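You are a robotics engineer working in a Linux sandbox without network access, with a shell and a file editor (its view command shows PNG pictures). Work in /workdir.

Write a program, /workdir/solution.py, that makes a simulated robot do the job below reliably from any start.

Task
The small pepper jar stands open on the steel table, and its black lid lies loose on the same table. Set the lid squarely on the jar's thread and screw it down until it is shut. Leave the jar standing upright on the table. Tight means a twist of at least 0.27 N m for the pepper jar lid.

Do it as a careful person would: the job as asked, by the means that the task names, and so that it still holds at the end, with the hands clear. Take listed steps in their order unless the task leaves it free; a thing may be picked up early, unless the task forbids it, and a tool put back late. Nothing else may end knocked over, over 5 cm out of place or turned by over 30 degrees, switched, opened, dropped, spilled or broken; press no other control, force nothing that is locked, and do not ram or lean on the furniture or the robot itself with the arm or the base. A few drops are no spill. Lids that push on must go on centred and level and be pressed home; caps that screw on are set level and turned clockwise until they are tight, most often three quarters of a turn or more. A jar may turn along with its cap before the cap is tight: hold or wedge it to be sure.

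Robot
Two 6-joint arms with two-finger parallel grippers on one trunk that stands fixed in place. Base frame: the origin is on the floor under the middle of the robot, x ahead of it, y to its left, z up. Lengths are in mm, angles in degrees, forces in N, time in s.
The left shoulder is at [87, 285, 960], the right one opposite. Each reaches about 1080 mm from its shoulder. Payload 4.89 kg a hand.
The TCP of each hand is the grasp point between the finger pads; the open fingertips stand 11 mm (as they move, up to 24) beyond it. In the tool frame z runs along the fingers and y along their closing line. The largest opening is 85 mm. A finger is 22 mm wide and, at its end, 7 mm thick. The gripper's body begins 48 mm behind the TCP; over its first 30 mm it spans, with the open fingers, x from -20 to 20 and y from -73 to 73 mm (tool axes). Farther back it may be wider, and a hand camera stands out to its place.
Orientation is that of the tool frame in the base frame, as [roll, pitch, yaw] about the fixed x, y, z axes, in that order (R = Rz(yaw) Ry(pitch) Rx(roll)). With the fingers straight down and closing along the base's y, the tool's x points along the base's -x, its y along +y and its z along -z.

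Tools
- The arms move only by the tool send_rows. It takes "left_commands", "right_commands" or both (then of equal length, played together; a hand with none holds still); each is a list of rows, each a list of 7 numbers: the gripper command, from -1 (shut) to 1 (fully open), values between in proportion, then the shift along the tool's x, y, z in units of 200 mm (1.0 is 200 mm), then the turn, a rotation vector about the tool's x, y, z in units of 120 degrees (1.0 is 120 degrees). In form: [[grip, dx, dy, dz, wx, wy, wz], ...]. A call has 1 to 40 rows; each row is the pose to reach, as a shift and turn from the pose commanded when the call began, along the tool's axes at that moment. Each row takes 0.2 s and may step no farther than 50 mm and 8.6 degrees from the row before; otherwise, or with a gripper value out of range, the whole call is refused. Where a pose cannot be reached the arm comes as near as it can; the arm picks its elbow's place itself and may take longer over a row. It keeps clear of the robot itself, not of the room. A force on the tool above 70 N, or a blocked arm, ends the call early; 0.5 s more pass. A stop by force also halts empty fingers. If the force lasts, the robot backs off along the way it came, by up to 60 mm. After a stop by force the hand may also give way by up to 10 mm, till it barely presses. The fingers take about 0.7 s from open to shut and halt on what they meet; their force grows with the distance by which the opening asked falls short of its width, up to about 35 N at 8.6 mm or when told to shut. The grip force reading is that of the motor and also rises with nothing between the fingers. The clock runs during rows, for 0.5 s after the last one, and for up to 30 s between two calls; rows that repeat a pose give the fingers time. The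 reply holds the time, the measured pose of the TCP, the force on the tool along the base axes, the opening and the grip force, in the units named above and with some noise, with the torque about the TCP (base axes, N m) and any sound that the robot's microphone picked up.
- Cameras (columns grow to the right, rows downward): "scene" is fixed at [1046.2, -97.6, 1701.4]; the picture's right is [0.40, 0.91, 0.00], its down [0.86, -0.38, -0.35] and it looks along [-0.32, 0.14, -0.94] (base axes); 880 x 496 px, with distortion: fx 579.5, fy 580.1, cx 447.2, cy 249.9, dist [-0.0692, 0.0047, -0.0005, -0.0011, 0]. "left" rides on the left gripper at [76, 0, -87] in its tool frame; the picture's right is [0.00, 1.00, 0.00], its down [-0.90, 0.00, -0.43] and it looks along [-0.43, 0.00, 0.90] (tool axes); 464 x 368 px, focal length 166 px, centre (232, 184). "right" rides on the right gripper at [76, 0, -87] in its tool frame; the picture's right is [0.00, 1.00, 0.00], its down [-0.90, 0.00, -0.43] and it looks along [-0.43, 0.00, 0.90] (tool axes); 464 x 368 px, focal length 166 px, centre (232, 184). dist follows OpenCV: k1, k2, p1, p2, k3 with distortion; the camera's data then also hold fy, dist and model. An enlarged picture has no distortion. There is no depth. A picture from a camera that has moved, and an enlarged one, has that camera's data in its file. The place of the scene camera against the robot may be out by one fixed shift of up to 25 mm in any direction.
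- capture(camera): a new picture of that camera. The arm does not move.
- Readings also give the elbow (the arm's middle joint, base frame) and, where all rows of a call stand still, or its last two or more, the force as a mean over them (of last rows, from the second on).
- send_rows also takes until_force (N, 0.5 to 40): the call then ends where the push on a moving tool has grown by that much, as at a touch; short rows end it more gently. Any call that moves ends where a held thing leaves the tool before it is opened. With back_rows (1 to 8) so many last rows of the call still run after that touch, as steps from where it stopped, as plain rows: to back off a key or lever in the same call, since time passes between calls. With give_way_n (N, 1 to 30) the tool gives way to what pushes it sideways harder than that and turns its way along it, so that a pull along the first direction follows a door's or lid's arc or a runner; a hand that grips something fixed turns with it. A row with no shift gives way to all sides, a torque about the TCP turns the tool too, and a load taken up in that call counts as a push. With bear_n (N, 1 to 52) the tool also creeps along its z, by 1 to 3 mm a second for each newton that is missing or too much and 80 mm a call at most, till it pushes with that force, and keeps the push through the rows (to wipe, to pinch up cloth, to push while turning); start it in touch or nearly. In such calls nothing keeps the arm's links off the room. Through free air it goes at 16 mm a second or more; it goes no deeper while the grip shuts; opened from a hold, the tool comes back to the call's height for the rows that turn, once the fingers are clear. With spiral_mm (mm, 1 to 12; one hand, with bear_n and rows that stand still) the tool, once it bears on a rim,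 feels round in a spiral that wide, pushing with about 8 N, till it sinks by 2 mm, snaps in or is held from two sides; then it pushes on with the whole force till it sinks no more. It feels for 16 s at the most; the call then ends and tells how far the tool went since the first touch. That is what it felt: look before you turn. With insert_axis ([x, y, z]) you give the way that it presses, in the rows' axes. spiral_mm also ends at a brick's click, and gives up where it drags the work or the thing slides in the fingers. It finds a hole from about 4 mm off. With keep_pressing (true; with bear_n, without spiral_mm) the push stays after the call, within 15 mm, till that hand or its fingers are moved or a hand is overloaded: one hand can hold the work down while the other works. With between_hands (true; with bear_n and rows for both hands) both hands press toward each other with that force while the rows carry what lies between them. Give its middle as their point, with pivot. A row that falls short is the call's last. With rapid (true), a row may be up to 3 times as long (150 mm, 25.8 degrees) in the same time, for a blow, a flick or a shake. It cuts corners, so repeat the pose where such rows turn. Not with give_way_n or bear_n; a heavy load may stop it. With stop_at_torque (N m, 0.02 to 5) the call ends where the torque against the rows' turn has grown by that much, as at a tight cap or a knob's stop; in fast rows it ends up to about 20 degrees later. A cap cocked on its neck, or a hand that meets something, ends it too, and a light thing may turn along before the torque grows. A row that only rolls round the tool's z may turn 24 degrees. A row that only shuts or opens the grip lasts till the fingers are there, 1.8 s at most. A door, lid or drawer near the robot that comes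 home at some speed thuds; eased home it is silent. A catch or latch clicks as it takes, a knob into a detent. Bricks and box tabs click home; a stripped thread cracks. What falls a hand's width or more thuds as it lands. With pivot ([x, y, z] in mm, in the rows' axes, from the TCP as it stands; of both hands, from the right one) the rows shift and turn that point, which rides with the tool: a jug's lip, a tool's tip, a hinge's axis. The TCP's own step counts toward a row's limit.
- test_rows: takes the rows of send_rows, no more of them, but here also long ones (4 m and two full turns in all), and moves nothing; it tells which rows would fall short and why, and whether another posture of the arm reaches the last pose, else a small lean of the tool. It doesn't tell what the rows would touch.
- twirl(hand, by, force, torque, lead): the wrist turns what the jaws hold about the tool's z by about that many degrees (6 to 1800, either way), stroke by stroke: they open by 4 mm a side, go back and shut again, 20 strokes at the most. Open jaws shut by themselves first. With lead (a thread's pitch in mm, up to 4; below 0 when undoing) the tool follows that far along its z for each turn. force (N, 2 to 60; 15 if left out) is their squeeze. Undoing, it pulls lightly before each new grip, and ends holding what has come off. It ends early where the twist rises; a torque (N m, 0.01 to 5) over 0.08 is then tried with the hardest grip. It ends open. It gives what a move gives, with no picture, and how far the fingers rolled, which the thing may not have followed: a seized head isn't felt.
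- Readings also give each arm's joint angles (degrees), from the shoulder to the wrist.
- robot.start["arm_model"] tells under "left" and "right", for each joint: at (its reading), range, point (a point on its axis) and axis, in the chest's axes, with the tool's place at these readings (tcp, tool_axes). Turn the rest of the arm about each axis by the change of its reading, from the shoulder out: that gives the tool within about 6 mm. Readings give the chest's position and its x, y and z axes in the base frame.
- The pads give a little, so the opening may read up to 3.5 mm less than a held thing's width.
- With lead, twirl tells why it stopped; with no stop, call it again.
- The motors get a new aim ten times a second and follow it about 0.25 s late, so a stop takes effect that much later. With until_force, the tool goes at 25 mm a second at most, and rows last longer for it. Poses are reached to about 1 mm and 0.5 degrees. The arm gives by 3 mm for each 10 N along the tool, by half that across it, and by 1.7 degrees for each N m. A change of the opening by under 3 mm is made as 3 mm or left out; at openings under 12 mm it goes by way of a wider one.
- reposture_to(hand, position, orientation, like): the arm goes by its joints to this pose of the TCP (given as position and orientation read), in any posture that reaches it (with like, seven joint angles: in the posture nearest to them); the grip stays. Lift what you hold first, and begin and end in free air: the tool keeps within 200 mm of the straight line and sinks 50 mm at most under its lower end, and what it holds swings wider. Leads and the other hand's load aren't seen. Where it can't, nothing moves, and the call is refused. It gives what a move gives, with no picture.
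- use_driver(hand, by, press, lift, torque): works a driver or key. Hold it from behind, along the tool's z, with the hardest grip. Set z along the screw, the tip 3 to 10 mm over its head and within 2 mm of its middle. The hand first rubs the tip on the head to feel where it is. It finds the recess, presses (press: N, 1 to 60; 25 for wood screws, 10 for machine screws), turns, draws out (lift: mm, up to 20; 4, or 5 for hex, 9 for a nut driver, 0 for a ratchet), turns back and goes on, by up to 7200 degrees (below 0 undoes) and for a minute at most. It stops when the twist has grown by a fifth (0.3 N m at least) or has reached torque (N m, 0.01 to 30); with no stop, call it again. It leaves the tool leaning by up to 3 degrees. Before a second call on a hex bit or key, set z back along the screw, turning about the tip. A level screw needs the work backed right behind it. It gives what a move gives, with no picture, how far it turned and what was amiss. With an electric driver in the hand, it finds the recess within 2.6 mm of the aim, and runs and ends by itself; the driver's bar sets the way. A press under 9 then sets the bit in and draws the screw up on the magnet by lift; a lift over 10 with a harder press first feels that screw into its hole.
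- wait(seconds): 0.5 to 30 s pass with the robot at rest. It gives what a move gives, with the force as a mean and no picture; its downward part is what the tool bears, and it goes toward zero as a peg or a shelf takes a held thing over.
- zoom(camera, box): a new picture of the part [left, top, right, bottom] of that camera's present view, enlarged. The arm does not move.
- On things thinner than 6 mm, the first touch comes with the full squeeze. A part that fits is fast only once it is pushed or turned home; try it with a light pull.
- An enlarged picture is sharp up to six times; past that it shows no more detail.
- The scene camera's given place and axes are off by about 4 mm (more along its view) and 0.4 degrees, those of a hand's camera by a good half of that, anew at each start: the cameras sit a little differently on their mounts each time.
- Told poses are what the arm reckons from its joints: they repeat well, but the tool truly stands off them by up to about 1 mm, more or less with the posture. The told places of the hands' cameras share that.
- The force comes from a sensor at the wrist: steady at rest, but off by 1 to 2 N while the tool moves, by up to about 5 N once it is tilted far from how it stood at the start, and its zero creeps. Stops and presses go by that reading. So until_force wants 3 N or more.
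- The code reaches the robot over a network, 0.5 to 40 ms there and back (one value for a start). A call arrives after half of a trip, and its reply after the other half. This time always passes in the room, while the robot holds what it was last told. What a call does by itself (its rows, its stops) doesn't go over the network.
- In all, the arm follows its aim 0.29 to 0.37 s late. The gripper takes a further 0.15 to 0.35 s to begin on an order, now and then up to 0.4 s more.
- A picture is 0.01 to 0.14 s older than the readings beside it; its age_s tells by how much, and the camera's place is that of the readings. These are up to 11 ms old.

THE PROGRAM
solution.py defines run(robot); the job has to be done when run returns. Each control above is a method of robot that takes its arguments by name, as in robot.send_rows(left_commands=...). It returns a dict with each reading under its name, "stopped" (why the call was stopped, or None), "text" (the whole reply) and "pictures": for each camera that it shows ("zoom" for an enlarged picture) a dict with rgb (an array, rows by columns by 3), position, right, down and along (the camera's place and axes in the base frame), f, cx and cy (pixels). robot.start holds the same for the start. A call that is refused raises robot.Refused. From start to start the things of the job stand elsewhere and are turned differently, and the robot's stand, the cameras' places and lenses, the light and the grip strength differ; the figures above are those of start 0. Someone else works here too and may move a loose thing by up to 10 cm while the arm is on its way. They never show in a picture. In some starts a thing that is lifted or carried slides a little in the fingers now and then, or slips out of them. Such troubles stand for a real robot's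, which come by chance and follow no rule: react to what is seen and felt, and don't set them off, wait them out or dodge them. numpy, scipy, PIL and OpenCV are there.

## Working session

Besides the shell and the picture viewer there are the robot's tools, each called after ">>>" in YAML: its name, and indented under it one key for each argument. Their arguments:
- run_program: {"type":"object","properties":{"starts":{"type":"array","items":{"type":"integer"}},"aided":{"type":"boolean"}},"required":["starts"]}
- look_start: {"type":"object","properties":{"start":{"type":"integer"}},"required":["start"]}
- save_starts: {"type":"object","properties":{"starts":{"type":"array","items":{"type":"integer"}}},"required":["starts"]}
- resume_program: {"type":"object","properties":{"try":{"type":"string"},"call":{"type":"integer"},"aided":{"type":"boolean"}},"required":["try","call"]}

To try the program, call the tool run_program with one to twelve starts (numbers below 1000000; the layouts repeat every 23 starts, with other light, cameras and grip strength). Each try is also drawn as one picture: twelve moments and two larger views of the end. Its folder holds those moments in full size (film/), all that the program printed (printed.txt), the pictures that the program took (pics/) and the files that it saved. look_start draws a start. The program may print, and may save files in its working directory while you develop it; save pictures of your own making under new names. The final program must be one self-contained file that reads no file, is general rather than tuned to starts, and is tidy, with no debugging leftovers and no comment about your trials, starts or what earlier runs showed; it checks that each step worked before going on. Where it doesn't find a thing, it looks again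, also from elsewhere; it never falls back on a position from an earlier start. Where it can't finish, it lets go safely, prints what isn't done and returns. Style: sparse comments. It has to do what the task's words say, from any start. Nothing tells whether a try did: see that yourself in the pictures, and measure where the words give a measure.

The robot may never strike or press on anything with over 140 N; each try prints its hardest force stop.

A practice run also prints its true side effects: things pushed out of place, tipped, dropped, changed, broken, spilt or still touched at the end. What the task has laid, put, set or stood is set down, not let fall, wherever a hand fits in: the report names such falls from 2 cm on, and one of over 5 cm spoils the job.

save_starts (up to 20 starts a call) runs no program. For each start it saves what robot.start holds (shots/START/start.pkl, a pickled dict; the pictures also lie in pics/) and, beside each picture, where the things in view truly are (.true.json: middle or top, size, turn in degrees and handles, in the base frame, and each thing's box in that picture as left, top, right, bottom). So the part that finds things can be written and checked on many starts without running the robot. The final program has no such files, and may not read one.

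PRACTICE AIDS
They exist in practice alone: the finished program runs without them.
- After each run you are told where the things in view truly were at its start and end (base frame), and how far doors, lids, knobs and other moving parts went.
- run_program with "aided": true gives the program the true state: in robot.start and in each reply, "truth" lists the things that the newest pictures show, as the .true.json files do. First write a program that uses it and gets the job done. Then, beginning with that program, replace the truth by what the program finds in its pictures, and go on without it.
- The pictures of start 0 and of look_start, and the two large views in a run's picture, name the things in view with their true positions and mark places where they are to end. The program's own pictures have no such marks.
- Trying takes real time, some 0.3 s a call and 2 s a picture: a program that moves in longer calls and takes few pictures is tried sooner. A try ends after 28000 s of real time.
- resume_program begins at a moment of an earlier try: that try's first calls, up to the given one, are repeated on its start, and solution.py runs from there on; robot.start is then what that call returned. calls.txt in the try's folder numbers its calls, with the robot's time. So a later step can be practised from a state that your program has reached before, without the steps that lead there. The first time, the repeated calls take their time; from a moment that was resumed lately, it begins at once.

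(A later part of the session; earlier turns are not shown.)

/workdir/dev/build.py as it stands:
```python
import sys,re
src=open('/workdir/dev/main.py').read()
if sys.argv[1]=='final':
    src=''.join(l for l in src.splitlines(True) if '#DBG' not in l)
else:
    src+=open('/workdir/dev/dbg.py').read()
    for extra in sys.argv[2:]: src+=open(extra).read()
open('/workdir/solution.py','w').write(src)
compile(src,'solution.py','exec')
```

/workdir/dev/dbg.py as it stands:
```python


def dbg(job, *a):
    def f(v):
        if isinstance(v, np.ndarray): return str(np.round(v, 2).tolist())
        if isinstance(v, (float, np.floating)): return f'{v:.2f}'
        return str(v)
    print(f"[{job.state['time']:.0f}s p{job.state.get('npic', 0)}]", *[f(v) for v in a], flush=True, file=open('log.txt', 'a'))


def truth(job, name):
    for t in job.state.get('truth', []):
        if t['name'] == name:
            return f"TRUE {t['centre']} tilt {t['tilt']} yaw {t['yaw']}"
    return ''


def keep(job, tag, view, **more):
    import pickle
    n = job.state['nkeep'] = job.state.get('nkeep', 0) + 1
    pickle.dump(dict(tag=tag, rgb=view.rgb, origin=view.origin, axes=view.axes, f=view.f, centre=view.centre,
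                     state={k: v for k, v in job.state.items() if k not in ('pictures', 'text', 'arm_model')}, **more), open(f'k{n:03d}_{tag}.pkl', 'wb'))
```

>>> run_program:
  starts: [700001,700002,700003,700004,700005,700006,700007,700008,700009,700010,700011,700012]
  aided: false

```text
start 700001: the program ran to its end; ended at 174 s after 100 calls; force stops 0; side effects: none; picture: runs/041_start700001/film.png
truly, at the start (base frame, mm): pepper jar middle [995.0, 22.0, 777.0], turned 103.0 degrees; rice wine bottle middle [785.0, 346.0, 870.0], turned 0.0 degrees; rice wine bottle middle [799.0, 518.0, 890.0], turned 0.0 degrees
truly, at the end (base frame, mm): pepper jar middle [829.0, -3.0, 777.0], turned 91.0 degrees; pepper jar lid middle [829.0, -3.0, 829.0], turned 87.0 degrees; rice wine bottle middle [785.0, 346.0, 870.0], turned 0.0 degrees
Done: the lid is shut with a twist of 0.49 N m, and the jar stands on the table.

start 700002: the program ran to its end; ended at 165 s after 103 calls; force stops 0; side effects: none; picture: runs/041_start700002/film.png
truly, at the start (base frame, mm): pepper jar middle [830.0, 118.0, 777.0], turned -29.0 degrees; rice wine bottle middle [795.0, 396.0, 870.0], turned 0.0 degrees
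truly, at the end (base frame, mm): pepper jar middle [793.0, 81.0, 777.0], turned -22.0 degrees; pepper jar lid middle [793.0, 81.0, 829.0], turned 99.0 degrees; rice wine bottle middle [795.0, 396.0, 870.0], turned 0.0 degrees
Done: the lid is shut with a twist of 0.43 N m, and the jar stands on the table.

start 700003: the program ran to its end; ended at 167 s after 97 calls; force stops 0; side effects: none; picture: runs/041_start700003/film.png
truly, at the start (base frame, mm): pepper jar middle [991.0, 140.0, 777.0], turned -90.0 degrees; rice wine bottle middle [946.0, 446.0, 870.0], turned 0.0 degrees; rice wine bottle middle [959.0, 618.0, 890.0], turned 0.0 degrees
truly, at the end (base frame, mm): pepper jar middle [790.0, 79.0, 777.0], turned -78.0 degrees; pepper jar lid middle [790.0, 79.0, 829.0], turned 94.0 degrees; rice wine bottle middle [946.0, 446.0, 870.0], turned 0.0 degrees
Done: the lid is shut with a twist of 0.51 N m, and the jar stands on the table.

start 700004: the program ran to its end; ended at 172 s after 103 calls; force stops 0; side effects: none; picture: runs/041_start700004/film.png
truly, at the start (base frame, mm): pepper jar middle [905.0, -103.0, 777.0], turned -21.0 degrees
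truly, at the end (base frame, mm): pepper jar middle [850.0, -22.0, 777.0], turned 0.0 degrees; pepper jar lid middle [850.0, -22.0, 829.0], turned 97.0 degrees; rice wine bottle middle [985.0, 346.0, 870.0], turned 0.0 degrees
Done: the lid is shut with a twist of 0.44 N m, and the jar stands on the table.

start 700005: the program ran to its end; ended at 180 s after 105 calls; force stops 0; side effects: none; picture: runs/041_start700005/film.png
truly, at the start (base frame, mm): pepper jar middle [1030.0, 169.0, 777.0], turned 125.0 degrees; rice wine bottle middle [1020.0, 346.0, 870.0], turned 0.0 degrees; rice wine bottle middle [1034.0, 518.0, 890.0], turned 0.0 degrees
truly, at the end (base frame, mm): pepper jar middle [809.0, 40.0, 777.0], turned 99.0 degrees; pepper jar lid middle [809.0, 40.0, 829.0], turned 96.0 degrees; rice wine bottle middle [1020.0, 346.0, 870.0], turned 0.0 degrees
Done: the lid is shut with a twist of 0.49 N m, and the jar stands on the table.

start 700006: the program ran to its end; ended at 171 s after 98 calls; force stops 0; side effects: none; picture: runs/041_start700006/film.png
truly, at the start (base frame, mm): pepper jar middle [1020.0, -10.0, 777.0], turned 94.0 degrees; rice wine bottle middle [832.0, 514.0, 870.0], turned 0.0 degrees; pepper jar lid middle [950.0, -70.0, 728.0], turned 0.0 degrees
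truly, at the end (base frame, mm): pepper jar middle [811.0, 41.0, 777.0], turned 112.0 degrees; pepper jar lid middle [811.0, 41.0, 829.0], turned 94.0 degrees
Done: the lid is shut with a twist of 0.50 N m, and the jar stands on the table.

start 700007: the program ran to its end; ended at 171 s after 98 calls; force stops 0; side effects: none; picture: runs/041_start700007/film.png
truly, at the start (base frame, mm): pepper jar middle [773.0, 258.0, 777.0], turned 56.0 degrees; rice wine bottle middle [832.0, 520.0, 870.0], turned 0.0 degrees
truly, at the end (base frame, mm): pepper jar middle [725.0, 161.0, 777.0], turned 70.0 degrees; pepper jar lid middle [725.0, 161.0, 829.0], turned 100.0 degrees; rice wine bottle middle [832.0, 520.0, 870.0], turned 0.0 degrees
Done: the lid is shut with a twist of 0.45 N m, and the jar stands on the table.

start 700008: the program ran to its end; ended at 170 s after 97 calls; force stops 0; side effects: none; picture: runs/041_start700008/film.png
truly, at the start (base frame, mm): pepper jar middle [776.0, 133.0, 777.0], turned -113.0 degrees; rice wine bottle middle [847.0, 396.0, 870.0], turned 0.0 degrees; rice wine bottle middle [861.0, 568.0, 890.0], turned 0.0 degrees
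truly, at the end (base frame, mm): pepper jar middle [789.0, 82.0, 777.0], turned -95.0 degrees; pepper jar lid middle [789.0, 82.0, 829.0], turned 96.0 degrees; rice wine bottle middle [847.0, 396.0, 870.0], turned 0.0 degrees
Done: the lid is shut with a twist of 0.52 N m, and the jar stands on the table.

start 700009: the program ran to its end; ended at 170 s after 100 calls; force stops 0; side effects: none; picture: runs/041_start700009/film.png
truly, at the start (base frame, mm): pepper jar middle [887.0, 137.0, 777.0], turned -126.0 degrees; rice wine bottle middle [832.0, 417.0, 870.0], turned 0.0 degrees; rice wine bottle middle [846.0, 589.0, 890.0], turned 0.0 degrees; pepper jar lid middle [950.0, -120.0, 728.0], turned 0.0 degrees
truly, at the end (base frame, mm): pepper jar middle [790.0, 79.0, 777.0], turned -122.0 degrees; pepper jar lid middle [790.0, 79.0, 829.0], turned 96.0 degrees; rice wine bottle middle [832.0, 417.0, 870.0], turned 0.0 degrees
Done: the lid is shut with a twist of 0.49 N m, and the jar stands on the table.

start 700010: the program ran to its end; ended at 173 s after 103 calls; force stops 0; side effects: none; picture: runs/041_start700010/film.png
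truly, at the start (base frame, mm): pepper jar middle [819.0, -90.0, 777.0], turned 60.0 degrees; rice wine bottle middle [875.0, 396.0, 870.0], turned 0.0 degrees
truly, at the end (base frame, mm): pepper jar middle [739.0, -21.0, 777.0], turned 74.0 degrees; pepper jar lid middle [739.0, -21.0, 829.0], turned 93.0 degrees
Done: the lid is shut with a twist of 0.51 N m, and the jar stands on the table.

start 700011: the program ran to its end; ended at 167 s after 102 calls; force stops 0; side effects: none; picture: runs/041_start700011/film.png
truly, at the start (base frame, mm): pepper jar middle [715.0, 88.0, 777.0], turned 128.0 degrees; rice wine bottle middle [820.0, 396.0, 870.0], turned 0.0 degrees; rice wine bottle middle [834.0, 568.0, 890.0], turned 0.0 degrees; pepper jar lid middle [900.0, -70.0, 728.0], turned 0.0 degrees
truly, at the end (base frame, mm): pepper jar middle [718.0, 90.0, 777.0], turned 149.0 degrees; pepper jar lid middle [718.0, 90.0, 829.0], turned 99.0 degrees; rice wine bottle middle [820.0, 396.0, 870.0], turned 0.0 degrees
Done: the lid is shut with a twist of 0.43 N m, and the jar stands on the table.

start 700012: the program ran to its end; ended at 166 s after 102 calls; force stops 0; side effects: none; picture: runs/041_start700012/film.png
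truly, at the start (base frame, mm): pepper jar middle [857.0, 141.0, 777.0], turned 174.0 degrees; rice wine bottle middle [832.0, 562.0, 870.0], turned 0.0 degrees; rice wine bottle middle [846.0, 735.0, 890.0], turned 0.0 degrees
truly, at the end (base frame, mm): pepper jar middle [790.0, 81.0, 777.0], turned -170.0 degrees; pepper jar lid middle [790.0, 81.0, 829.0], turned 91.0 degrees
Done: the lid is shut with a twist of 0.46 N m, and the jar stands on the table.
```

>>> run_program:
  starts: [700013,700014,700015,700016,700017,700018,700019,700020,700021,700022,700023,700024]
  aided: false

```text
start 700013: the program ran to its end; ended at 166 s after 101 calls; force stops 0; side effects: none; picture: runs/042_start700013/film.png
truly, at the start (base frame, mm): pepper jar middle [740.0, 285.0, 777.0], turned 47.0 degrees; rice wine bottle middle [832.0, 461.0, 870.0], turned 0.0 degrees; rice wine bottle middle [846.0, 634.0, 890.0], turned 0.0 degrees
truly, at the end (base frame, mm): pepper jar middle [750.0, 117.0, 777.0], turned 50.0 degrees; pepper jar lid middle [750.0, 117.0, 829.0], turned 91.0 degrees; rice wine bottle middle [832.0, 461.0, 870.0], turned 0.0 degrees
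Done: the lid is shut with a twist of 0.46 N m, and the jar stands on the table.

start 700014: the program ran to its end; ended at 171 s after 101 calls; force stops 0; side effects: none; picture: runs/042_start700014/film.png
truly, at the start (base frame, mm): pepper jar middle [826.0, 140.0, 777.0], turned 7.0 degrees; rice wine bottle middle [664.0, 396.0, 870.0], turned 0.0 degrees; rice wine bottle middle [678.0, 568.0, 890.0], turned 0.0 degrees; pepper jar lid middle [900.0, -70.0, 728.0], turned 0.0 degrees
truly, at the end (base frame, mm): pepper jar middle [768.0, 98.0, 777.0], turned -19.0 degrees; pepper jar lid middle [768.0, 98.0, 829.0], turned 95.0 degrees; rice wine bottle middle [664.0, 396.0, 870.0], turned 0.0 degrees
Done: the lid is shut with a twist of 0.45 N m, and the jar stands on the table.

start 700015: the program ran to its end; ended at 148 s after 89 calls; force stops 0; side effects: none; picture: runs/042_start700015/film.png
truly, at the start (base frame, mm): pepper jar middle [989.0, 66.0, 777.0], turned 130.0 degrees; rice wine bottle middle [930.0, 346.0, 870.0], turned 0.0 degrees; pepper jar lid middle [900.0, -120.0, 728.0], turned 0.0 degrees
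truly, at the end (base frame, mm): pepper jar middle [811.0, 41.0, 777.0], turned 127.0 degrees; pepper jar lid middle [811.0, 41.0, 829.0], turned 96.0 degrees; rice wine bottle middle [930.0, 346.0, 870.0], turned 0.0 degrees
Done: the lid is shut with a twist of 0.52 N m, and the jar stands on the table.

start 700016: the program ran to its end; ended at 168 s after 99 calls; force stops 0; side effects: none; picture: runs/042_start700016/film.png
truly, at the start (base frame, mm): pepper jar middle [866.0, 117.0, 777.0], turned 46.0 degrees; rice wine bottle middle [782.0, 592.0, 870.0], turned 0.0 degrees; rice wine bottle middle [796.0, 764.0, 890.0], turned 0.0 degrees
truly, at the end (base frame, mm): pepper jar middle [771.0, 101.0, 777.0], turned 64.0 degrees; pepper jar lid middle [771.0, 101.0, 829.0], turned 96.0 degrees
Done: the lid is shut with a twist of 0.46 N m, and the jar stands on the table.

start 700017: the program ran to its end; ended at 168 s after 104 calls; force stops 0; side effects: none; picture: runs/042_start700017/film.png
truly, at the start (base frame, mm): pepper jar middle [824.0, -16.0, 777.0], turned 96.0 degrees
truly, at the end (base frame, mm): pepper jar middle [729.0, -22.0, 777.0], turned 112.0 degrees; pepper jar lid middle [729.0, -22.0, 829.0], turned 95.0 degrees
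Done: the lid is shut with a twist of 0.50 N m, and the jar stands on the table.

start 700018: the program ran to its end; ended at 175 s after 103 calls; force stops 0; side effects: none; picture: runs/042_start700018/film.png
truly, at the start (base frame, mm): pepper jar middle [795.0, 407.0, 777.0], turned 166.0 degrees; rice wine bottle middle [832.0, 533.0, 870.0], turned 0.0 degrees
truly, at the end (base frame, mm): pepper jar middle [752.0, 121.0, 777.0], turned 114.0 degrees; pepper jar lid middle [752.0, 121.0, 829.0], turned 95.0 degrees; rice wine bottle middle [832.0, 533.0, 870.0], turned 0.0 degrees
Done: the lid is shut with a twist of 0.49 N m, and the jar stands on the table.

start 700019: the program ran to its end; ended at 171 s after 101 calls; force stops 0; side effects: none; picture: runs/042_start700019/film.png
truly, at the start (base frame, mm): pepper jar middle [781.0, 78.0, 777.0], turned 115.0 degrees; rice wine bottle middle [880.0, 446.0, 870.0], turned 0.0 degrees; rice wine bottle middle [894.0, 618.0, 890.0], turned 0.0 degrees
truly, at the end (base frame, mm): pepper jar middle [778.0, 74.0, 777.0], turned 131.0 degrees; pepper jar lid middle [778.0, 74.0, 829.0], turned 94.0 degrees; rice wine bottle middle [880.0, 446.0, 870.0], turned 0.0 degrees
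Done: the lid is shut with a twist of 0.48 N m, and the jar stands on the table.

start 700020: the program ran to its end; ended at 166 s after 99 calls; force stops 0; side effects: none; picture: runs/042_start700020/film.png
truly, at the start (base frame, mm): pepper jar middle [890.0, 87.0, 777.0], turned -155.0 degrees; rice wine bottle middle [832.0, 377.0, 870.0], turned 0.0 degrees
truly, at the end (base frame, mm): pepper jar middle [792.0, 85.0, 777.0], turned -155.0 degrees; pepper jar lid middle [792.0, 85.0, 829.0], turned 96.0 degrees; rice wine bottle middle [832.0, 377.0, 870.0], turned 0.0 degrees
Done: the lid is shut with a twist of 0.49 N m, and the jar stands on the table.

start 700021: the program ran to its end; ended at 170 s after 101 calls; force stops 0; side effects: none; picture: runs/042_start700021/film.png
truly, at the start (base frame, mm): pepper jar middle [831.0, 327.0, 777.0], turned -98.0 degrees; rice wine bottle middle [782.0, 485.0, 870.0], turned 0.0 degrees; rice wine bottle middle [796.0, 657.0, 890.0], turned 0.0 degrees
truly, at the end (base frame, mm): pepper jar middle [689.0, 198.0, 777.0], turned -142.0 degrees; pepper jar lid middle [689.0, 198.0, 829.0], turned 95.0 degrees; rice wine bottle middle [782.0, 485.0, 870.0], turned 0.0 degrees
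Done: the lid is shut with a twist of 0.50 N m, and the jar stands on the table.

start 700022: the program ran to its end; ended at 167 s after 101 calls; force stops 0; side effects: none; picture: runs/042_start700022/film.png
truly, at the start (base frame, mm): pepper jar middle [709.0, 202.0, 777.0], turned 107.0 degrees; rice wine bottle middle [782.0, 631.0, 870.0], turned 0.0 degrees; pepper jar lid middle [900.0, -20.0, 728.0], turned 0.0 degrees; rice wine bottle middle [796.0, 803.0, 890.0], turned 0.0 degrees
truly, at the end (base frame, mm): pepper jar middle [686.0, 199.0, 777.0], turned 126.0 degrees; pepper jar lid middle [686.0, 199.0, 829.0], turned 95.0 degrees
Done: the lid is shut with a twist of 0.51 N m, and the jar stands on the table.

start 700023: the program ran to its end; ended at 152 s after 86 calls; force stops 0; side effects: none; picture: runs/042_start700023/film.png
truly, at the start (base frame, mm): pepper jar middle [920.0, 358.0, 777.0], turned 167.0 degrees; rice wine bottle middle [782.0, 452.0, 870.0], turned 0.0 degrees; pepper jar lid middle [900.0, -120.0, 728.0], turned 0.0 degrees; rice wine bottle middle [796.0, 624.0, 890.0], turned 0.0 degrees
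truly, at the end (base frame, mm): pepper jar middle [728.0, 160.0, 777.0], turned 115.0 degrees; pepper jar lid middle [728.0, 160.0, 829.0], turned 96.0 degrees; rice wine bottle middle [782.0, 452.0, 870.0], turned 0.0 degrees
Done: the lid is shut with a twist of 0.51 N m, and the jar stands on the table.

start 700024: the program ran to its end; ended at 184 s after 109 calls; force stops 0; side effects: none; picture: runs/042_start700024/film.png
truly, at the start (base frame, mm): pepper jar middle [995.0, 22.0, 777.0], turned 103.0 degrees; rice wine bottle middle [785.0, 346.0, 870.0], turned 0.0 degrees; rice wine bottle middle [799.0, 518.0, 890.0], turned 0.0 degrees
truly, at the end (base frame, mm): pepper jar middle [855.0, -21.0, 777.0], turned 97.0 degrees; pepper jar lid middle [855.0, -21.0, 829.0], turned 92.0 degrees; rice wine bottle middle [785.0, 346.0, 870.0], turned 0.0 degrees
Done: the lid is shut with a twist of 0.48 N m, and the jar stands on the table.
```

```bash
cd /workdir && python3 dev/build.py final && diff solution.py dev/final_3.py && echo SAME; grep -nE "dbg|truth|open\(|#DBG|keep\(" solution.py; awk 'length>120' solution.py | wc -l; wc -l solution.py; ls; ls dev
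```

```text
SAME
0
1111 solution.py
dev
pics
runs
shots
solution.py
start0
a.png
build.py
dbg.py
e1.py
e2.py
e3.py
e4.py
e5.py
e6.py
evalfind.py
evalfind.txt
evalrounds.py
evalsurvey.py
evalsurvey2.py
faults.py
faults_tpl.py
final_1.py
final_2.py
final_3.py
head.txt
kin.py
lookall.py
m0.png
m1.png
m2.png
m3.png
m610011.png
m620023.png
main.py
main_v1.py
main_v2.py
main_v3.py
main_v4.py
main_v5.py
main_v6.py
main_v7.py
main_v8.py
main_v9.py
margin.py
margin2.py
margin3.py
margins.py
mc.py
mont.py
mv.py
odd.py
off.py
phase.py
resurvey.py
show.py
sum.sh
survey_scores.pkl
t1.py
t2.py
t3.py
util.py
vis.py
```

```bash
cd /workdir && for r in 040 041 042; do echo == $r; python3 dev/odd.py $r; done 2>&1 | tail -80; python3 dev/margins.py 040 041 042 2>&1 | tail -40
```

```text
== 040
620023 surveys 3 slid [-0.1   0.16 18.52] down 783.8
644150 surveys 2 down 783.2
690012 down 783.0
690035 surveys 2
690045 [88s p18] STOP right stopped in row 9 (right hand): the held thing left the tool; the commanded pose is now th [88s p18] SLIPPED right stopped in row 9 (right hand): the held thing left the tool; the commanded pose is now
690058 surveys 3
690081 slid [ 0.33  0.16 17.46] down 782.6
690127 surveys 2
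== 041
700001 slid [-0.24  0.07 19.59]
700002 slid [-2.500e+00  2.000e-02  2.346e+01]
700003 slid [-5.500e-01  1.000e-02  1.969e+01]
700010 down 782.4
== 042
700017 slid [ 0.31 -0.16 19.53]
700019 slid [-0.3  -0.22 21.08]
700024 down 783.5
36
see jar share >.65           n=216 med=1.00 0.91(041:700001) 0.94(040:690045) 0.94(041:700003) 0.94(041:700003) ... 
see lid share >.55           n=141 med=0.88 0.72(040:690091) 0.74(041:700002) 0.79(040:690022) 0.8(041:700007) ... 
hollow <.3                   n=141 med=0.07  ... 0.14(041:700006) 0.14(041:700012) 0.15(041:700002) 0.15(041:700004) 0.15(042:700018)
neck share >.55              n=72 med=0.89 0.8(042:700017) 0.81(041:700003) 0.81(041:700009) 0.82(040:620023) ... 
bias <14                     n=36 med=3.62  ... 5.28(042:700023) 5.32(040:690068) 5.59(040:620023) 7.48(041:700003)
in hand share >.65           n=36 med=0.90 0.82(040:690081) 0.84(041:700003) 0.84(042:700017) 0.85(040:620023) ... 
mouth bare > -.15            n=37 med=0.27 0.2(040:644150) 0.2(040:690081) 0.21(040:620023) 0.21(040:690058) ... 
mouth lid < -.15             n=72 med=-0.92  ... -0.85(042:700024) -0.83(041:700010) -0.82(040:690068) -0.79(040:690022)
on jar share >.68            n=72 med=0.87 0.76(042:700021) 0.81(042:700016) 0.81(042:700023) 0.82(040:690104) ... 
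on jar tilt <3.5             n=72 med=0.43  ... 0.98(040:644150) 1.0(041:700004) 1.12(040:690045) 1.18(040:690045)
seated z <107, >103          n=36 med=104.42 104.12(040:690035) 104.18(040:690022) 104.2(042:700021) 104.26(040:690045) ... 104.56(040:690081) 104.6(042:700024) 104.61(041:700009) 104.78(040:620023)
shut z <103                  n=36 med=101.49  ... 101.65(042:700020) 101.67(041:700008) 101.68(040:690081) 101.69(042:700018)
touch z <106.5               n=36 med=104.33 103.78(041:700007) 103.94(041:700009) ... 104.67(042:700017) 104.73(040:644150) 104.74(040:690081) 104.9(042:700016) 105.23(040:690127)
front edge >.5               n=36 med=0.93 0.8(040:620023) 0.83(041:700011) 0.88(042:700021) 0.89(040:690035) ... 
side edge >.3                n=36 med=0.56 0.42(042:700013) 0.47(041:700008) 0.48(041:700007) 0.49(040:690045) ... 
pinch gap                    n=70 med=43.30 42.8(042:700016) 43.0(041:700006) 43.1(042:700021) ... 43.8(041:700002) 43.8(041:700002) 43.8(041:700006)
jar gap                      n=72 med=51.00 49.9(040:620023) 49.9(040:644150) 49.9(040:690012) ... 51.6(042:700020) 51.7(041:700008) 51.7(041:700008)
grip force                   n=72 med=32.75 19.3(041:700002) 19.7(041:700002) 20.0(040:690104) ... 44.2(041:700008) 44.3(041:700005) 44.9(041:700005)
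ring off                     n=109 med=2.11  ... 5.2(041:700004) 5.25(041:700004) 5.37(041:700004) 5.48(041:700007)
```

```bash
cd /workdir && sed -n 1,560p solution.py
```

```text
"""Screw the black lid onto the pepper jar: one hand holds the jar from the side, the other caps it."""
from contextlib import suppress
from itertools import product

import cv2
import numpy as np
from scipy.ndimage import maximum_filter1d
from scipy.optimize import least_squares
from scipy.spatial.transform import Rotation

UP = np.array([0.0, 0.0, 1.0])
TABLE_Z = 720.0

# Sizes in mm; heights are counted from a thing's foot.
JAR_WIDTH, JAR_HEIGHT, RING_HEIGHT = 51.0, 113.0, 96.5
LID_WIDTH, LID_HEIGHT = 44.0, 15.0
HOVER, SEATED, SHUT = 127.0, 104.5, 101.5
HOLD_HEIGHT, HOLD_LEAN = 56.0, 86.0
FINGERTIP = 21.5
PINCH = FINGERTIP + 2.0

# Angles in degrees: the lean that turns a lid over; the least and the most that a square lid turns until it is shut.
SLANT = 37
LEAST_TURN, MOST_TURN = 150, 650

# Twists in N m. Tight is 0.27; the rest is margin for the torque sensor's noise.
TWIST_BINDS, TWIST_ENOUGH, TWIST_AIM = 0.2, 0.35, 0.43


class Trouble(Exception):
    """The job cannot go on."""


class Slipped(Exception):
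    """A held thing has left the fingers."""


# ---------------------------------------------------------------- geometry

def norm(v):
    return float(np.linalg.norm(v))


def unit(v):
    return np.asarray(v, float) / norm(v)


def cross(a, b):
    return np.array([a[1] * b[2] - a[2] * b[1], a[2] * b[0] - a[0] * b[2], a[0] * b[1] - a[1] * b[0]])


def flat(v):
    return np.array([v[0], v[1], 0.0])


def on_table(v):
    return flat(v) + TABLE_Z * UP


def turn(axis, degrees):
    return cv2.Rodrigues(unit(axis) * np.radians(degrees))[0]


def rotvec(R):
    return Rotation.from_matrix(R).as_rotvec(degrees=True)


def angle_about(axis, a, b):
    return np.degrees(np.arctan2(axis @ cross(a, b), a @ b - (a @ axis) * (b @ axis)))


def bearing(v):
    return np.degrees(np.arctan2(v[1], v[0]))


def tilt(axis):
    return np.degrees(np.arccos(np.clip(axis[2], -1, 1)))


def tool_axes(heading, lean, roll=0.0):
    """Fingers leaning from straight down toward a heading; at roll 0 the camera trails them."""
    return turn(UP, heading) @ turn([0, 1, 0], 180.0 - lean) @ turn(UP, roll)


def between(a, b, step, swing):
    """Poses evenly spaced from a (left out) to b."""
    (p0, R0), (p1, R1) = a, b
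    w = np.radians(rotvec(R0.T @ R1))
    count = int(max(norm(p1 - p0) / step, np.degrees(norm(w)) / swing)) + 1
    return [(p0 + (p1 - p0) * k / count, R0 @ cv2.Rodrigues(w * k / count)[0]) for k in range(1, count + 1)]


def beads(a, b, radius):
    """Spheres (x, y, z, radius) that fill a rod."""
    count = int(norm(b - a) / (0.7 * radius)) + 2
    return np.column_stack([np.linspace(a, b, count), np.full(count, radius)])


def separation(spheres, others):
    if not len(spheres) or not len(others):
        return np.inf
    distance = np.linalg.norm(spheres[:, None, :3] - others[None, :, :3], axis=2)
    return float((distance - spheres[:, None, 3] - others[None, :, 3]).min())


def grid(low, high, step):
    x, y = np.meshgrid(np.arange(low[0], high[0] + 1e-6, step), np.arange(low[1], high[1] + 1e-6, step))
    return np.stack([x, y, np.full_like(x, TABLE_Z)], -1).reshape(-1, 3)


def clear_of(points, places, radius):
    return (np.linalg.norm(points[:, None] - np.reshape(places, (-1, 3)), axis=2) > radius).all(1)


def jar_spheres(foot):
    return beads(foot + 20 * UP, foot + 92 * UP, 28)


def lid_spheres(foot):
    rim = [foot + turn(UP, a) @ [15, 0, 7] for a in range(0, 360, 45)]
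    return np.array([[*p, 9] for p in rim + [foot + 7 * UP]])


def bottle_spheres(foot):
    return np.vstack([beads(foot + 20 * UP, foot + 200 * UP, 63), beads(foot + 230 * UP, foot + 255 * UP, 54),
                      beads(foot + 290 * UP, foot + 320 * UP, 34)])


class Kinematics:
    """Closed-form kinematics of one arm, set up from the robot's own model."""

    JOINTS = [0, 1, 3, 4, 5, 6]

    def __init__(self, start, side):
        model, chest = start["arm_model"][side], np.array(start["chest position"])
        self.q0 = np.array(model["at"])[self.JOINTS]
        self.limits = np.array(model["range"])[self.JOINTS]
        self.axes = np.array([unit(model["axis"][j]) for j in self.JOINTS])
        self.R0 = Rotation.from_matrix(np.array(model["tool_axes"]).T).as_matrix()
        points, n = np.array(model["point"])[self.JOINTS] + chest, self.axes[1]
        self.base = points[0]
        self.link = (points[5] - points[4]) @ self.axes[4]
        wrist = points[4] + self.link * self.axes[4]
        self.tool_length = norm(model["tcp"] + chest - wrist)
        self.offset = (wrist - self.base) @ n
        self.upper, self.fore = [v - n * (v @ n) for v in (points[2] - points[1], points[3] - points[2])]
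        self.wrist_sense = np.sign(self.axes[4] @ cross(n, self.R0[:, 2]) * self.q0[4])
        self.roll_sense = np.sign(self.axes[5] @ self.R0[:, 2])

    def solve(self, p, R, flipped):
        """Joint angles and link spheres for a tool pose with the elbow up, or None out of reach."""
        z = R[:, 2]
        wrist = p - self.tool_length * z
        out = flat(wrist - self.base)
        if norm(out) < 1.6 * abs(self.offset):
            return None
        u = turn(UP, -np.degrees(np.arcsin(self.offset / norm(out)))) @ unit(out)
        n = cross(UP, u)
        if norm(cross(n, z)) < 0.3:
            return None
        a5 = unit(cross(n, z)) * self.wrist_sense * (-1 if flipped else 1)
        knuckle = wrist - self.link * a5
        x, h = (knuckle - self.base) @ u, knuckle[2] - self.base[2]
        span, l1, l2 = np.hypot(x, h), norm(self.upper), norm(self.fore)
        if span >= l1 + l2:
            return None
        rise = np.arctan2(h, x) + np.arccos(np.clip((span ** 2 + l1 ** 2 - l2 ** 2) / (2 * span * l1), -1, 1))
        upper = l1 * (u * np.cos(rise) + UP * np.sin(rise))
        fore = x * u + h * UP - upper
        pairs = [(self.axes[1], n), (self.upper, upper), (self.fore, fore), (self.axes[4], a5),
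                 (self.R0[:, 2], z), (self.R0[:, 0], R[:, 0])]
        q, M = self.q0.copy(), np.eye(3)
        for j, (was, now) in enumerate(pairs):
            change = angle_about(self.axes[j], was, M.T @ now)
            q[j] += change
            M = M @ turn(self.axes[j], change)
        middle = self.limits.mean(1)
        q = middle + (q - middle + 180) % 360 - 180
        inward, elbow = n * np.sign(self.offset), self.base + upper
        links = [beads(self.base + 138 * inward, elbow + 138 * inward, 62), beads(elbow, elbow + fore, 48),
                 beads(elbow + fore - 25 * inward, knuckle, 46),
                 beads(knuckle - 25 * np.sign(self.link) * a5, wrist, 44), beads(wrist - 25 * z, p - 90 * z, 40)]
        return q, np.vstack(links)


# ---------------------------------------------------------------- vision

class View:
    """One undistorted picture with its camera."""

    def __init__(self, picture):
        self.origin = np.array(picture["position"], float)
        self.axes = np.array([picture[k] for k in ("right", "down", "along")], float)
        self.f = float(picture["f"])
        self.centre = np.array([picture["cx"], picture["cy"]], float) - 0.5
        self.shade = np.log(picture["rgb"].astype(np.float32).mean(2) + 12)
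        self.smooth = cv2.GaussianBlur(self.shade, (0, 0), 1.2)
        self.slopes = {}

    def project(self, points):
        local = (points - self.origin) @ self.axes.T
        return local[..., :2] / np.maximum(local[..., 2:], 1.0) * self.f + self.centre, local[..., 2]

    def scale(self, point):
        return self.f / max(float(self.project(point)[1]), 1.0)

    def slope(self, blur, floor=0.08):
        """Brightness gradient, softly normalised so that all edges above the floor count alike."""
        if blur not in self.slopes:
            smooth = cv2.GaussianBlur(self.shade, (0, 0), blur)
            g = np.dstack([cv2.Sobel(smooth, cv2.CV_32F, dx, 1 - dx) for dx in (1, 0)]) * (blur * 2.5 / 8)
            self.slopes[blur] = g / np.sqrt((g ** 2).sum(2, keepdims=True) + floor ** 2)
        return self.slopes[blur]

    def covered(self, spheres):
        mask = np.zeros(self.shade.shape, np.uint8)
        circle = np.array([[np.cos(a), np.sin(a)] for a in np.linspace(0, 2 * np.pi, 12, endpoint=False)])
        for *centre, radius in spheres:
            ray = centre - self.origin
            if ray @ self.axes[2] > radius:
                across = unit(cross(ray, self.axes[0]))
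                rim = self.project(centre + radius * circle @ [across, unit(cross(ray, across))])[0]
                cv2.fillConvexPoly(mask, np.clip(rim, -5000, 5000).astype(np.int32), 1)
        return mask > 0


def sample(image, uv):
    points = uv.reshape(-1, 2).astype(np.float32)
    padded = np.resize(points, (-(-len(points) // 1024), 1024, 2))
    values = cv2.remap(image, padded, None, cv2.INTER_LINEAR, borderValue=(np.nan,) * 4)
    return values.reshape(-1, *image.shape[2:])[:len(points)].reshape(*uv.shape[:-1], *image.shape[2:])


def stitch(left, right):
    a, b = left["rgb"].astype(np.float32), right["rgb"].astype(np.float32)
    seam_a, seam_b = a[:, -1].mean(1), b[:, 0].mean(1)
    usable = (seam_a < 235) & (seam_b < 235)
    gain = np.median((seam_a[usable] + 1) / (seam_b[usable] + 1)) if usable.any() else 1.0
    return dict(left, rgb=np.minimum(np.hstack([a, b * gain]), 250 * min(gain, 1)))


# An outline has one row per sample: radius, height, bearing from the camera's side, flank (+-1, or 0 on
# a circle), sense of travel, half thickness of a rounded edge, and whether the inside must be the darker.

def arc(radius, height, start, end, count, tube=0.0, dark=1):
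    return [(radius, height, np.radians(a), 0, np.sign(end - start), tube, dark)
            for a in np.linspace(start, end, count)]


def flanks(radius, low, high, count, dark=1):
    return [(radius, h, 0, side, 1, 0, dark) for side in (1, -1) for h in np.linspace(low, high, count)]


PEPPER = flanks(23.2, 14, 56, 8) + arc(23.2, 61.5, 110, 250, 6)
JAR = np.array(PEPPER + arc(20.5, RING_HEIGHT, 0, 324, 10, 1.6) + arc(20.5, RING_HEIGHT, 324, 0, 10, 1.6))
RING_FRONT = np.array(arc(21.7, RING_HEIGHT, -85, 85, 50, 0.6))
JAR_CLOSE = np.vstack([PEPPER, RING_FRONT[::2]])
NECK = np.array(arc(21.7, RING_HEIGHT, 0, 355, 72, 0.6, 0) + arc(19.3, JAR_HEIGHT - 1, 0, 350, 36, 0, 0))
LID = np.array(arc(22, 14.5, 95, 265, 14) + flanks(22, 3, 12, 3) + arc(22, 0, -70, 70, 5))
LID_HELD = np.array(arc(21, 14, 80, 280, 44, 1, 0) + arc(22, 0, -75, 75, 30, 0, 0))
LID_CLOSE = np.vstack([LID_HELD, arc(21.5, 14.7, -70, 70, 20, 0, 0)])
LID_FLOOR = np.array(arc(20, 2, 235, 125, 24))
BOTTLE = np.array(flanks(58, 30, 165, 12, 0) + arc(52, 3, -70, 70, 8, 0, 0))


def outline(view, shape, foot, axis=UP, least=0.0):
    """Pixels on the outline of a round thing at foot, and their normals toward the outside."""
    radius, height, angle, flank, sense, tube, _ = shape.T
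    toward = view.origin - foot
    toward = toward - (toward @ axis)[..., None] * axis
    distance = np.linalg.norm(toward, axis=-1, keepdims=True) + 1e-6
    e = (toward / distance)[..., None, :]
    t = np.cross(axis, e)
    angle = angle + flank * np.arccos(np.minimum(radius / distance, 1))
    cos, sin = np.cos(angle)[..., None], np.sin(angle)[..., None]
    points = foot[..., None, :] + radius[:, None] * (cos * e + sin * t) + height[:, None] * axis
    tangent = np.where(flank[:, None] == 0, cos * t - sin * e, flank[:, None] * axis) * sense[:, None]
    uv, depth = view.project(points)
    step = view.project(points + 0.5 * tangent)[0] - uv
    normal = np.stack([-step[..., 1], step[..., 0]], -1) / (np.linalg.norm(step, axis=-1, keepdims=True) + 1e-9)
    width = np.where(tube > 0, np.maximum(tube * view.f / np.maximum(depth, 1), least), 0)
    return uv + normal * width[..., None], normal


def match(views, shape, feet, blur, hidden=(), axis=UP):
    """How well the visible edges follow the outline at each foot: 0 for not at all, 1 for fully."""
    total, seen = np.zeros(len(feet)), np.zeros(len(feet))
    for view in views:
        slope = np.where(view.covered(hidden)[..., None], np.float32(np.nan), view.slope(blur))
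        for part in np.array_split(np.arange(len(feet)), 1 + len(feet) // 2000):
            uv, normal = outline(view, shape, feet[part], axis, 1.2 * blur)
            g = sample(slope, uv)
            across = (g * normal).sum(-1)
            agree = np.where(shape[:, 6] > 0, across, 2 * across ** 2 - (g ** 2).sum(-1))
            total[part] += np.nansum(agree, -1)
            seen[part] += np.isfinite(agree).sum(-1)
    return total / np.maximum(seen, 0.7 * len(shape) * len(views))


def fit(view, shape, foot, axis, tilts):
    """Pull the outline onto the nearest edges. Gives the foot, the axis and the share of samples that fit."""
    scale = view.scale(foot + shape[:, 1].mean() * axis)
    tilts = np.reshape(tilts, (-1, 3))

    def pose(x):
        return foot + x[:3], unit(axis + x[3:] @ tilts / 22)

    def misses(x):
        return ((outline(view, shape, *pose(x))[0] - target) * normal).sum(1)

    x = np.zeros(3 + len(tilts))
    for span in (1.4, 0.9, 0.6, 0.5):
        pixels = max(span * scale, 2.0)
        uv, normal = outline(view, shape, *pose(x))
        offsets = np.arange(-pixels - 0.5, pixels + 0.51, 0.25)
        profile = sample(view.smooth, uv[:, None] + offsets[:, None] * normal[:, None])
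        profile = np.nan_to_num(np.gradient(profile, axis=1)) * 12
        profile = np.where(shape[:, 6:] > 0, profile, np.abs(profile))
        best = (profile * np.exp(-0.5 * (offsets / pixels) ** 2)).argmax(1)
        weight = np.clip(profile[np.arange(len(best)), best] / 0.15, 0, 1)
        target = uv + offsets[best, None] * normal
        x = least_squares(lambda x: np.append(weight * misses(x), 0.02 * x), x, loss="cauchy", f_scale=pixels / 4).x
    return *pose(x), float(np.mean((np.abs(misses(x)) < max(0.25 * scale, 1.0)) & (weight > 0.3)))


def locate(view, shape, guess, radius, rise, axis=UP, tilts=()):
    """The best fit of an outline within radius beside a guess and within rise above or below it."""
    scale = view.scale(guess + shape[:, 1].mean() * axis)
    blur = round(max(1.3, 0.7 * scale), 1)
    across, up = [np.arange(-span, span + 0.01, 1.3 * blur / scale) for span in (radius, rise)]
    feet = guess + np.stack(np.meshgrid(across, across, up), -1).reshape(-1, 3)
    scores = match([view], shape[::2], feet, blur, axis=axis)
    fits = []
    for _ in range(6):
        peak = feet[scores.argmax()]
        fits.append(fit(view, shape, peak, axis, tilts))
        scores[np.linalg.norm(feet - peak, axis=1) < 3] = -1
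    return max(fits, key=lambda found: found[2] + match([view], shape, found[0][None], 1.5, axis=found[1])[0])


def find_bottles(views, feet):
    scores, bottles = match(views, BOTTLE, feet, 1.5), []
    while scores.max() > 0.3:
        bottles.append(feet[scores.argmax()])
        scores *= clear_of(feet, bottles[-1:], 110)
    return bottles


def table_edge(views, things, outward):
    """The long straight edge beyond the things in about this direction: (normal, offset, score)."""
    middle, best = np.mean(things, 0), (None, None, 0.0)
    for heading in np.arange(outward - 15, outward + 15.1, 0.5):
        n = turn(UP, heading)[:, 0]
        t = cross(UP, n)
        depths = max((p - middle) @ n for p in things) + np.arange(10, 600, 2.0)
        points = middle + depths[:, None, None] * n + np.linspace(-220, 220, 45)[:, None] * t
        score = 0
        for view in views:
            uv = view.project(points)[0]
            step = view.project(points + t)[0] - uv
            g = np.nan_to_num(sample(view.slope(1.3), uv))
            along = (g * step).sum(-1) / (np.linalg.norm(step, axis=-1) + 1e-9)
            score = score + maximum_filter1d(((g ** 2).sum(-1) - 2 * along ** 2).mean(1), 5) / len(views)
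        if score.max() > best[2]:
            best = n, middle @ n + depths[score.argmax()], float(score.max())
    return best


# ---------------------------------------------------------------- one arm

class Hand:
    def __init__(self, robot, state, side):
        self.robot, self.state, self.side = robot, state, side
        self.sign = 1 if side == "left" else -1
        self.kin = Kinematics(robot.start, side)
        self.opening, self.load = 85.0, None
        self.bias = np.zeros(3)
        picture = robot.start["pictures"][side]
        self.lens = picture["f"], np.array([picture["cx"], picture["cy"]]), np.array(picture["rgb"].shape[1::-1])
        self.mount = self.R.T @ (picture["position"] - self.p)
        self.gaze = np.array([picture[k] for k in ("right", "down", "along")]) @ self.R

    def read(self, name):
        return np.array(self.state[f"{self.side}_{name}"], float)

    @property
    def p(self):
        return self.read("position")

    @property
    def R(self):
        return Rotation.from_euler("xyz", self.read("orientation"), degrees=True).as_matrix()

    @property
    def q(self):
        return self.read("joint angles")[Kinematics.JOINTS]

    @property
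    def flipped(self):
        return self.q[4] < 0

    @property
    def roll(self):
        """The last joint, counted clockwise as seen along the fingers."""
        return self.q[5] * self.kin.roll_sense

    def spans(self, width):
        return -4.5 < self.read("finger_gap") - width < 6

    def call(self, name, **arguments):
        reply = getattr(self.robot, name)(**arguments)
        self.state.update(reply)
        return reply

    def send(self, steps, **options):
        """Play (shift, turn) steps given in mm and degrees along the tool's axes; gives why it stopped."""
        grip = self.opening / 42.5 - 1
        rows = [[float(v) for v in (grip, *(shift / 200), *(w / 120))] for shift, w in steps]
        stopped = self.call("send_rows", **{self.side + "_commands": rows}, **options)["stopped"]
        if self.load and not self.spans(self.load):
            self.load = None
            raise Slipped()
        return stopped

    def move(self, p, R=None, step=30.0, **options):
        R = self.R if R is None else R
        while True:
            p0, R0 = self.p, self.R
            poses = between((p0, R0), (p, R), step, 7.0)
            part = poses[:38 if norm(rotvec(R0.T @ R)) < 150 else 18]
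            steps = [(R0.T @ (q - p0), rotvec(R0.T @ Q)) for q, Q in part]
            stopped = self.send(steps + steps[-1:] * 2, **options)
            if stopped or len(part) == len(poses) or norm(self.p - part[-1][0]) > 10:
                return stopped

    def settle(self, p, R):
        for _ in range(4):
            if norm(self.p - p) < 0.6 and norm(rotvec(self.R.T @ R)) < 0.6:
                break
            self.move(p, R, 10.0)

    def spin(self, angle, step=18.0, sink=0.0, **options):
        count = int(np.ceil(abs(angle) / step)) or 1
        steps = [(sink * UP * k / count, angle * UP * k / count) for k in range(1, count + 1)]
        return self.send(steps + steps[-1:] * 2, **options)

    def spin_to(self, roll):
        for _ in range(3):
            if abs(roll - self.roll) > 3:
                self.spin(np.clip(roll - self.roll, -170, 170))

    def rest(self, rows=3, **options):
        return self.send([(np.zeros(3), np.zeros(3))] * rows, **options)

    def jaws(self, opening):
        self.opening, self.load = opening, None
        self.rest()

    def grip(self, width):
        self.jaws(0)
        self.load = width if self.spans(width) else None
        return self.load is not None

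    def upright(self):
        return tool_axes(bearing(-self.R[:, 0]), 0)

    def hold_heading(self, foot):
        return bearing(foot - self.kin.base) + 20 * self.sign

    def zoom(self, box):
        picture = dict(self.call("zoom", camera=self.side, box=[int(v) for v in box])["pictures"]["zoom"])
        picture["position"] = self.p + self.R @ (self.mount + self.bias)
        return picture

    def look(self, point, span):
        """An enlarged view of about span mm around a point."""
        f, centre, size = self.lens
        local = self.gaze @ (self.R.T @ (point - self.p) - self.mount)
        depth = max(local[2], 30.0)
        half = size / 2 * np.clip(span * f / depth / size[1], 1 / 6, 1)
        middle = np.clip(local[:2] / depth * f + centre, half, size - half)
        return View(self.zoom(np.round([*(middle - half), *(middle + half)])))

    def panorama(self):
        """The part of the picture that lies beyond the fingers, at twice the size."""
        width, height = self.lens[2]
        top = height // 15
        return View(stitch(*[self.zoom([x, top, x + width // 2, top + height // 2]) for x in (0, width // 2)]))

    def gripper(self, p, R):
        gap = max(self.opening, self.read("finger_gap")) / 2
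        parts = [np.array([[82, 0, -100, 30]]), beads(np.array([0, -gap - 6, -62]), np.array([0, gap + 6, -62]), 26)]
        for side in (1, -1):
            parts.append(beads(np.array([0, side * (gap + 14), -36]), np.array([0, side * (gap + 4), 6]), 14))
        local = np.vstack(parts)
        return np.column_stack([p + local[:, :3] @ R.T, local[:, 3]])

    def spheres(self):
        solved = self.kin.solve(self.p, self.R, self.flipped)
        return np.vstack([self.gripper(self.p, self.R)] + ([solved[1]] if solved else []))

    def clearance(self, poses, obstacles, flipped=None, bend=12.0):
        """Least room around the arm along these poses; -inf if its joints cannot follow them."""
        room, last = np.inf, None
        for p, R in poses:
            solved = self.kin.solve(p, R, self.flipped if flipped is None else flipped)
            if solved is None:
                return -np.inf
            q, links = solved
            inside = (q > self.kin.limits[:, 0] + 2).all() and (q < self.kin.limits[:, 1] - 2).all()
            if not inside or q[2] < bend or (last is not None and np.abs(q - last).max() > 90):
                return -np.inf
            if (links[:, 2] - links[:, 3]).min() < TABLE_Z + 10 or (p - self.kin.tool_length * R[:, 2])[0] < 230:
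                return -np.inf
            room, last = min(room, separation(np.vstack([links, self.gripper(p, R)]), obstacles)), q
        return room


def path(waypoints, step=30.0):
    poses = [waypoints[0]]
    for a, b in zip(waypoints, waypoints[1:]):
        poses += between(a, b, step, 15.0)
    return poses


def hold_pose(foot, heading, back=0.0, up=0.0):
    R = tool_axes(heading, HOLD_LEAN, 180)
    return foot + (HOLD_HEIGHT + up) * UP - (back + 5) * unit(flat(R[:, 2])), R


def pinch_pose(foot, heading, lean, up=0.0):
    R, slant = tool_axes(heading, lean), np.sin(np.radians(lean))
    tip = foot + turn(UP, heading) @ [8 * slant, 0, PINCH - FINGERTIP + 11 * abs(slant) + up]
    return tip - FINGERTIP * R[:, 2], R


def on_edge(pose, foot, degrees):
    """A pinch on the lid at foot, once the lid is tipped onto its edge about the closing line."""
    p, R = pose
    T = turn(R[:, 1], degrees)
    return foot + LID_WIDTH / 2 * UP + T @ (p - foot - LID_HEIGHT / 2 * UP), T @ R


def raised(pose, up):
    return pose[0] + up * UP, pose[1]


# ---------------------------------------------------------------- the job

class Job:
    # Places to survey the table from, for the hand on the left; the other hand's are mirrored.
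    LOOKOUTS = [((520, 190, 1170), -5), ((450, 330, 1140), -20), ((540, 60, 1110), 0), ((600, 260, 1230), -15)]

    def __init__(self, robot):
        self.state = dict(robot.start)
        self.holder, self.capper = Hand(robot, self.state, "left"), Hand(robot, self.state, "right")
        self.jar = self.lid = None
        self.bottles, self.edges = [], []
        self.turned = self.twist = 0.0
        self.inverted, self.misses = False, 0
```

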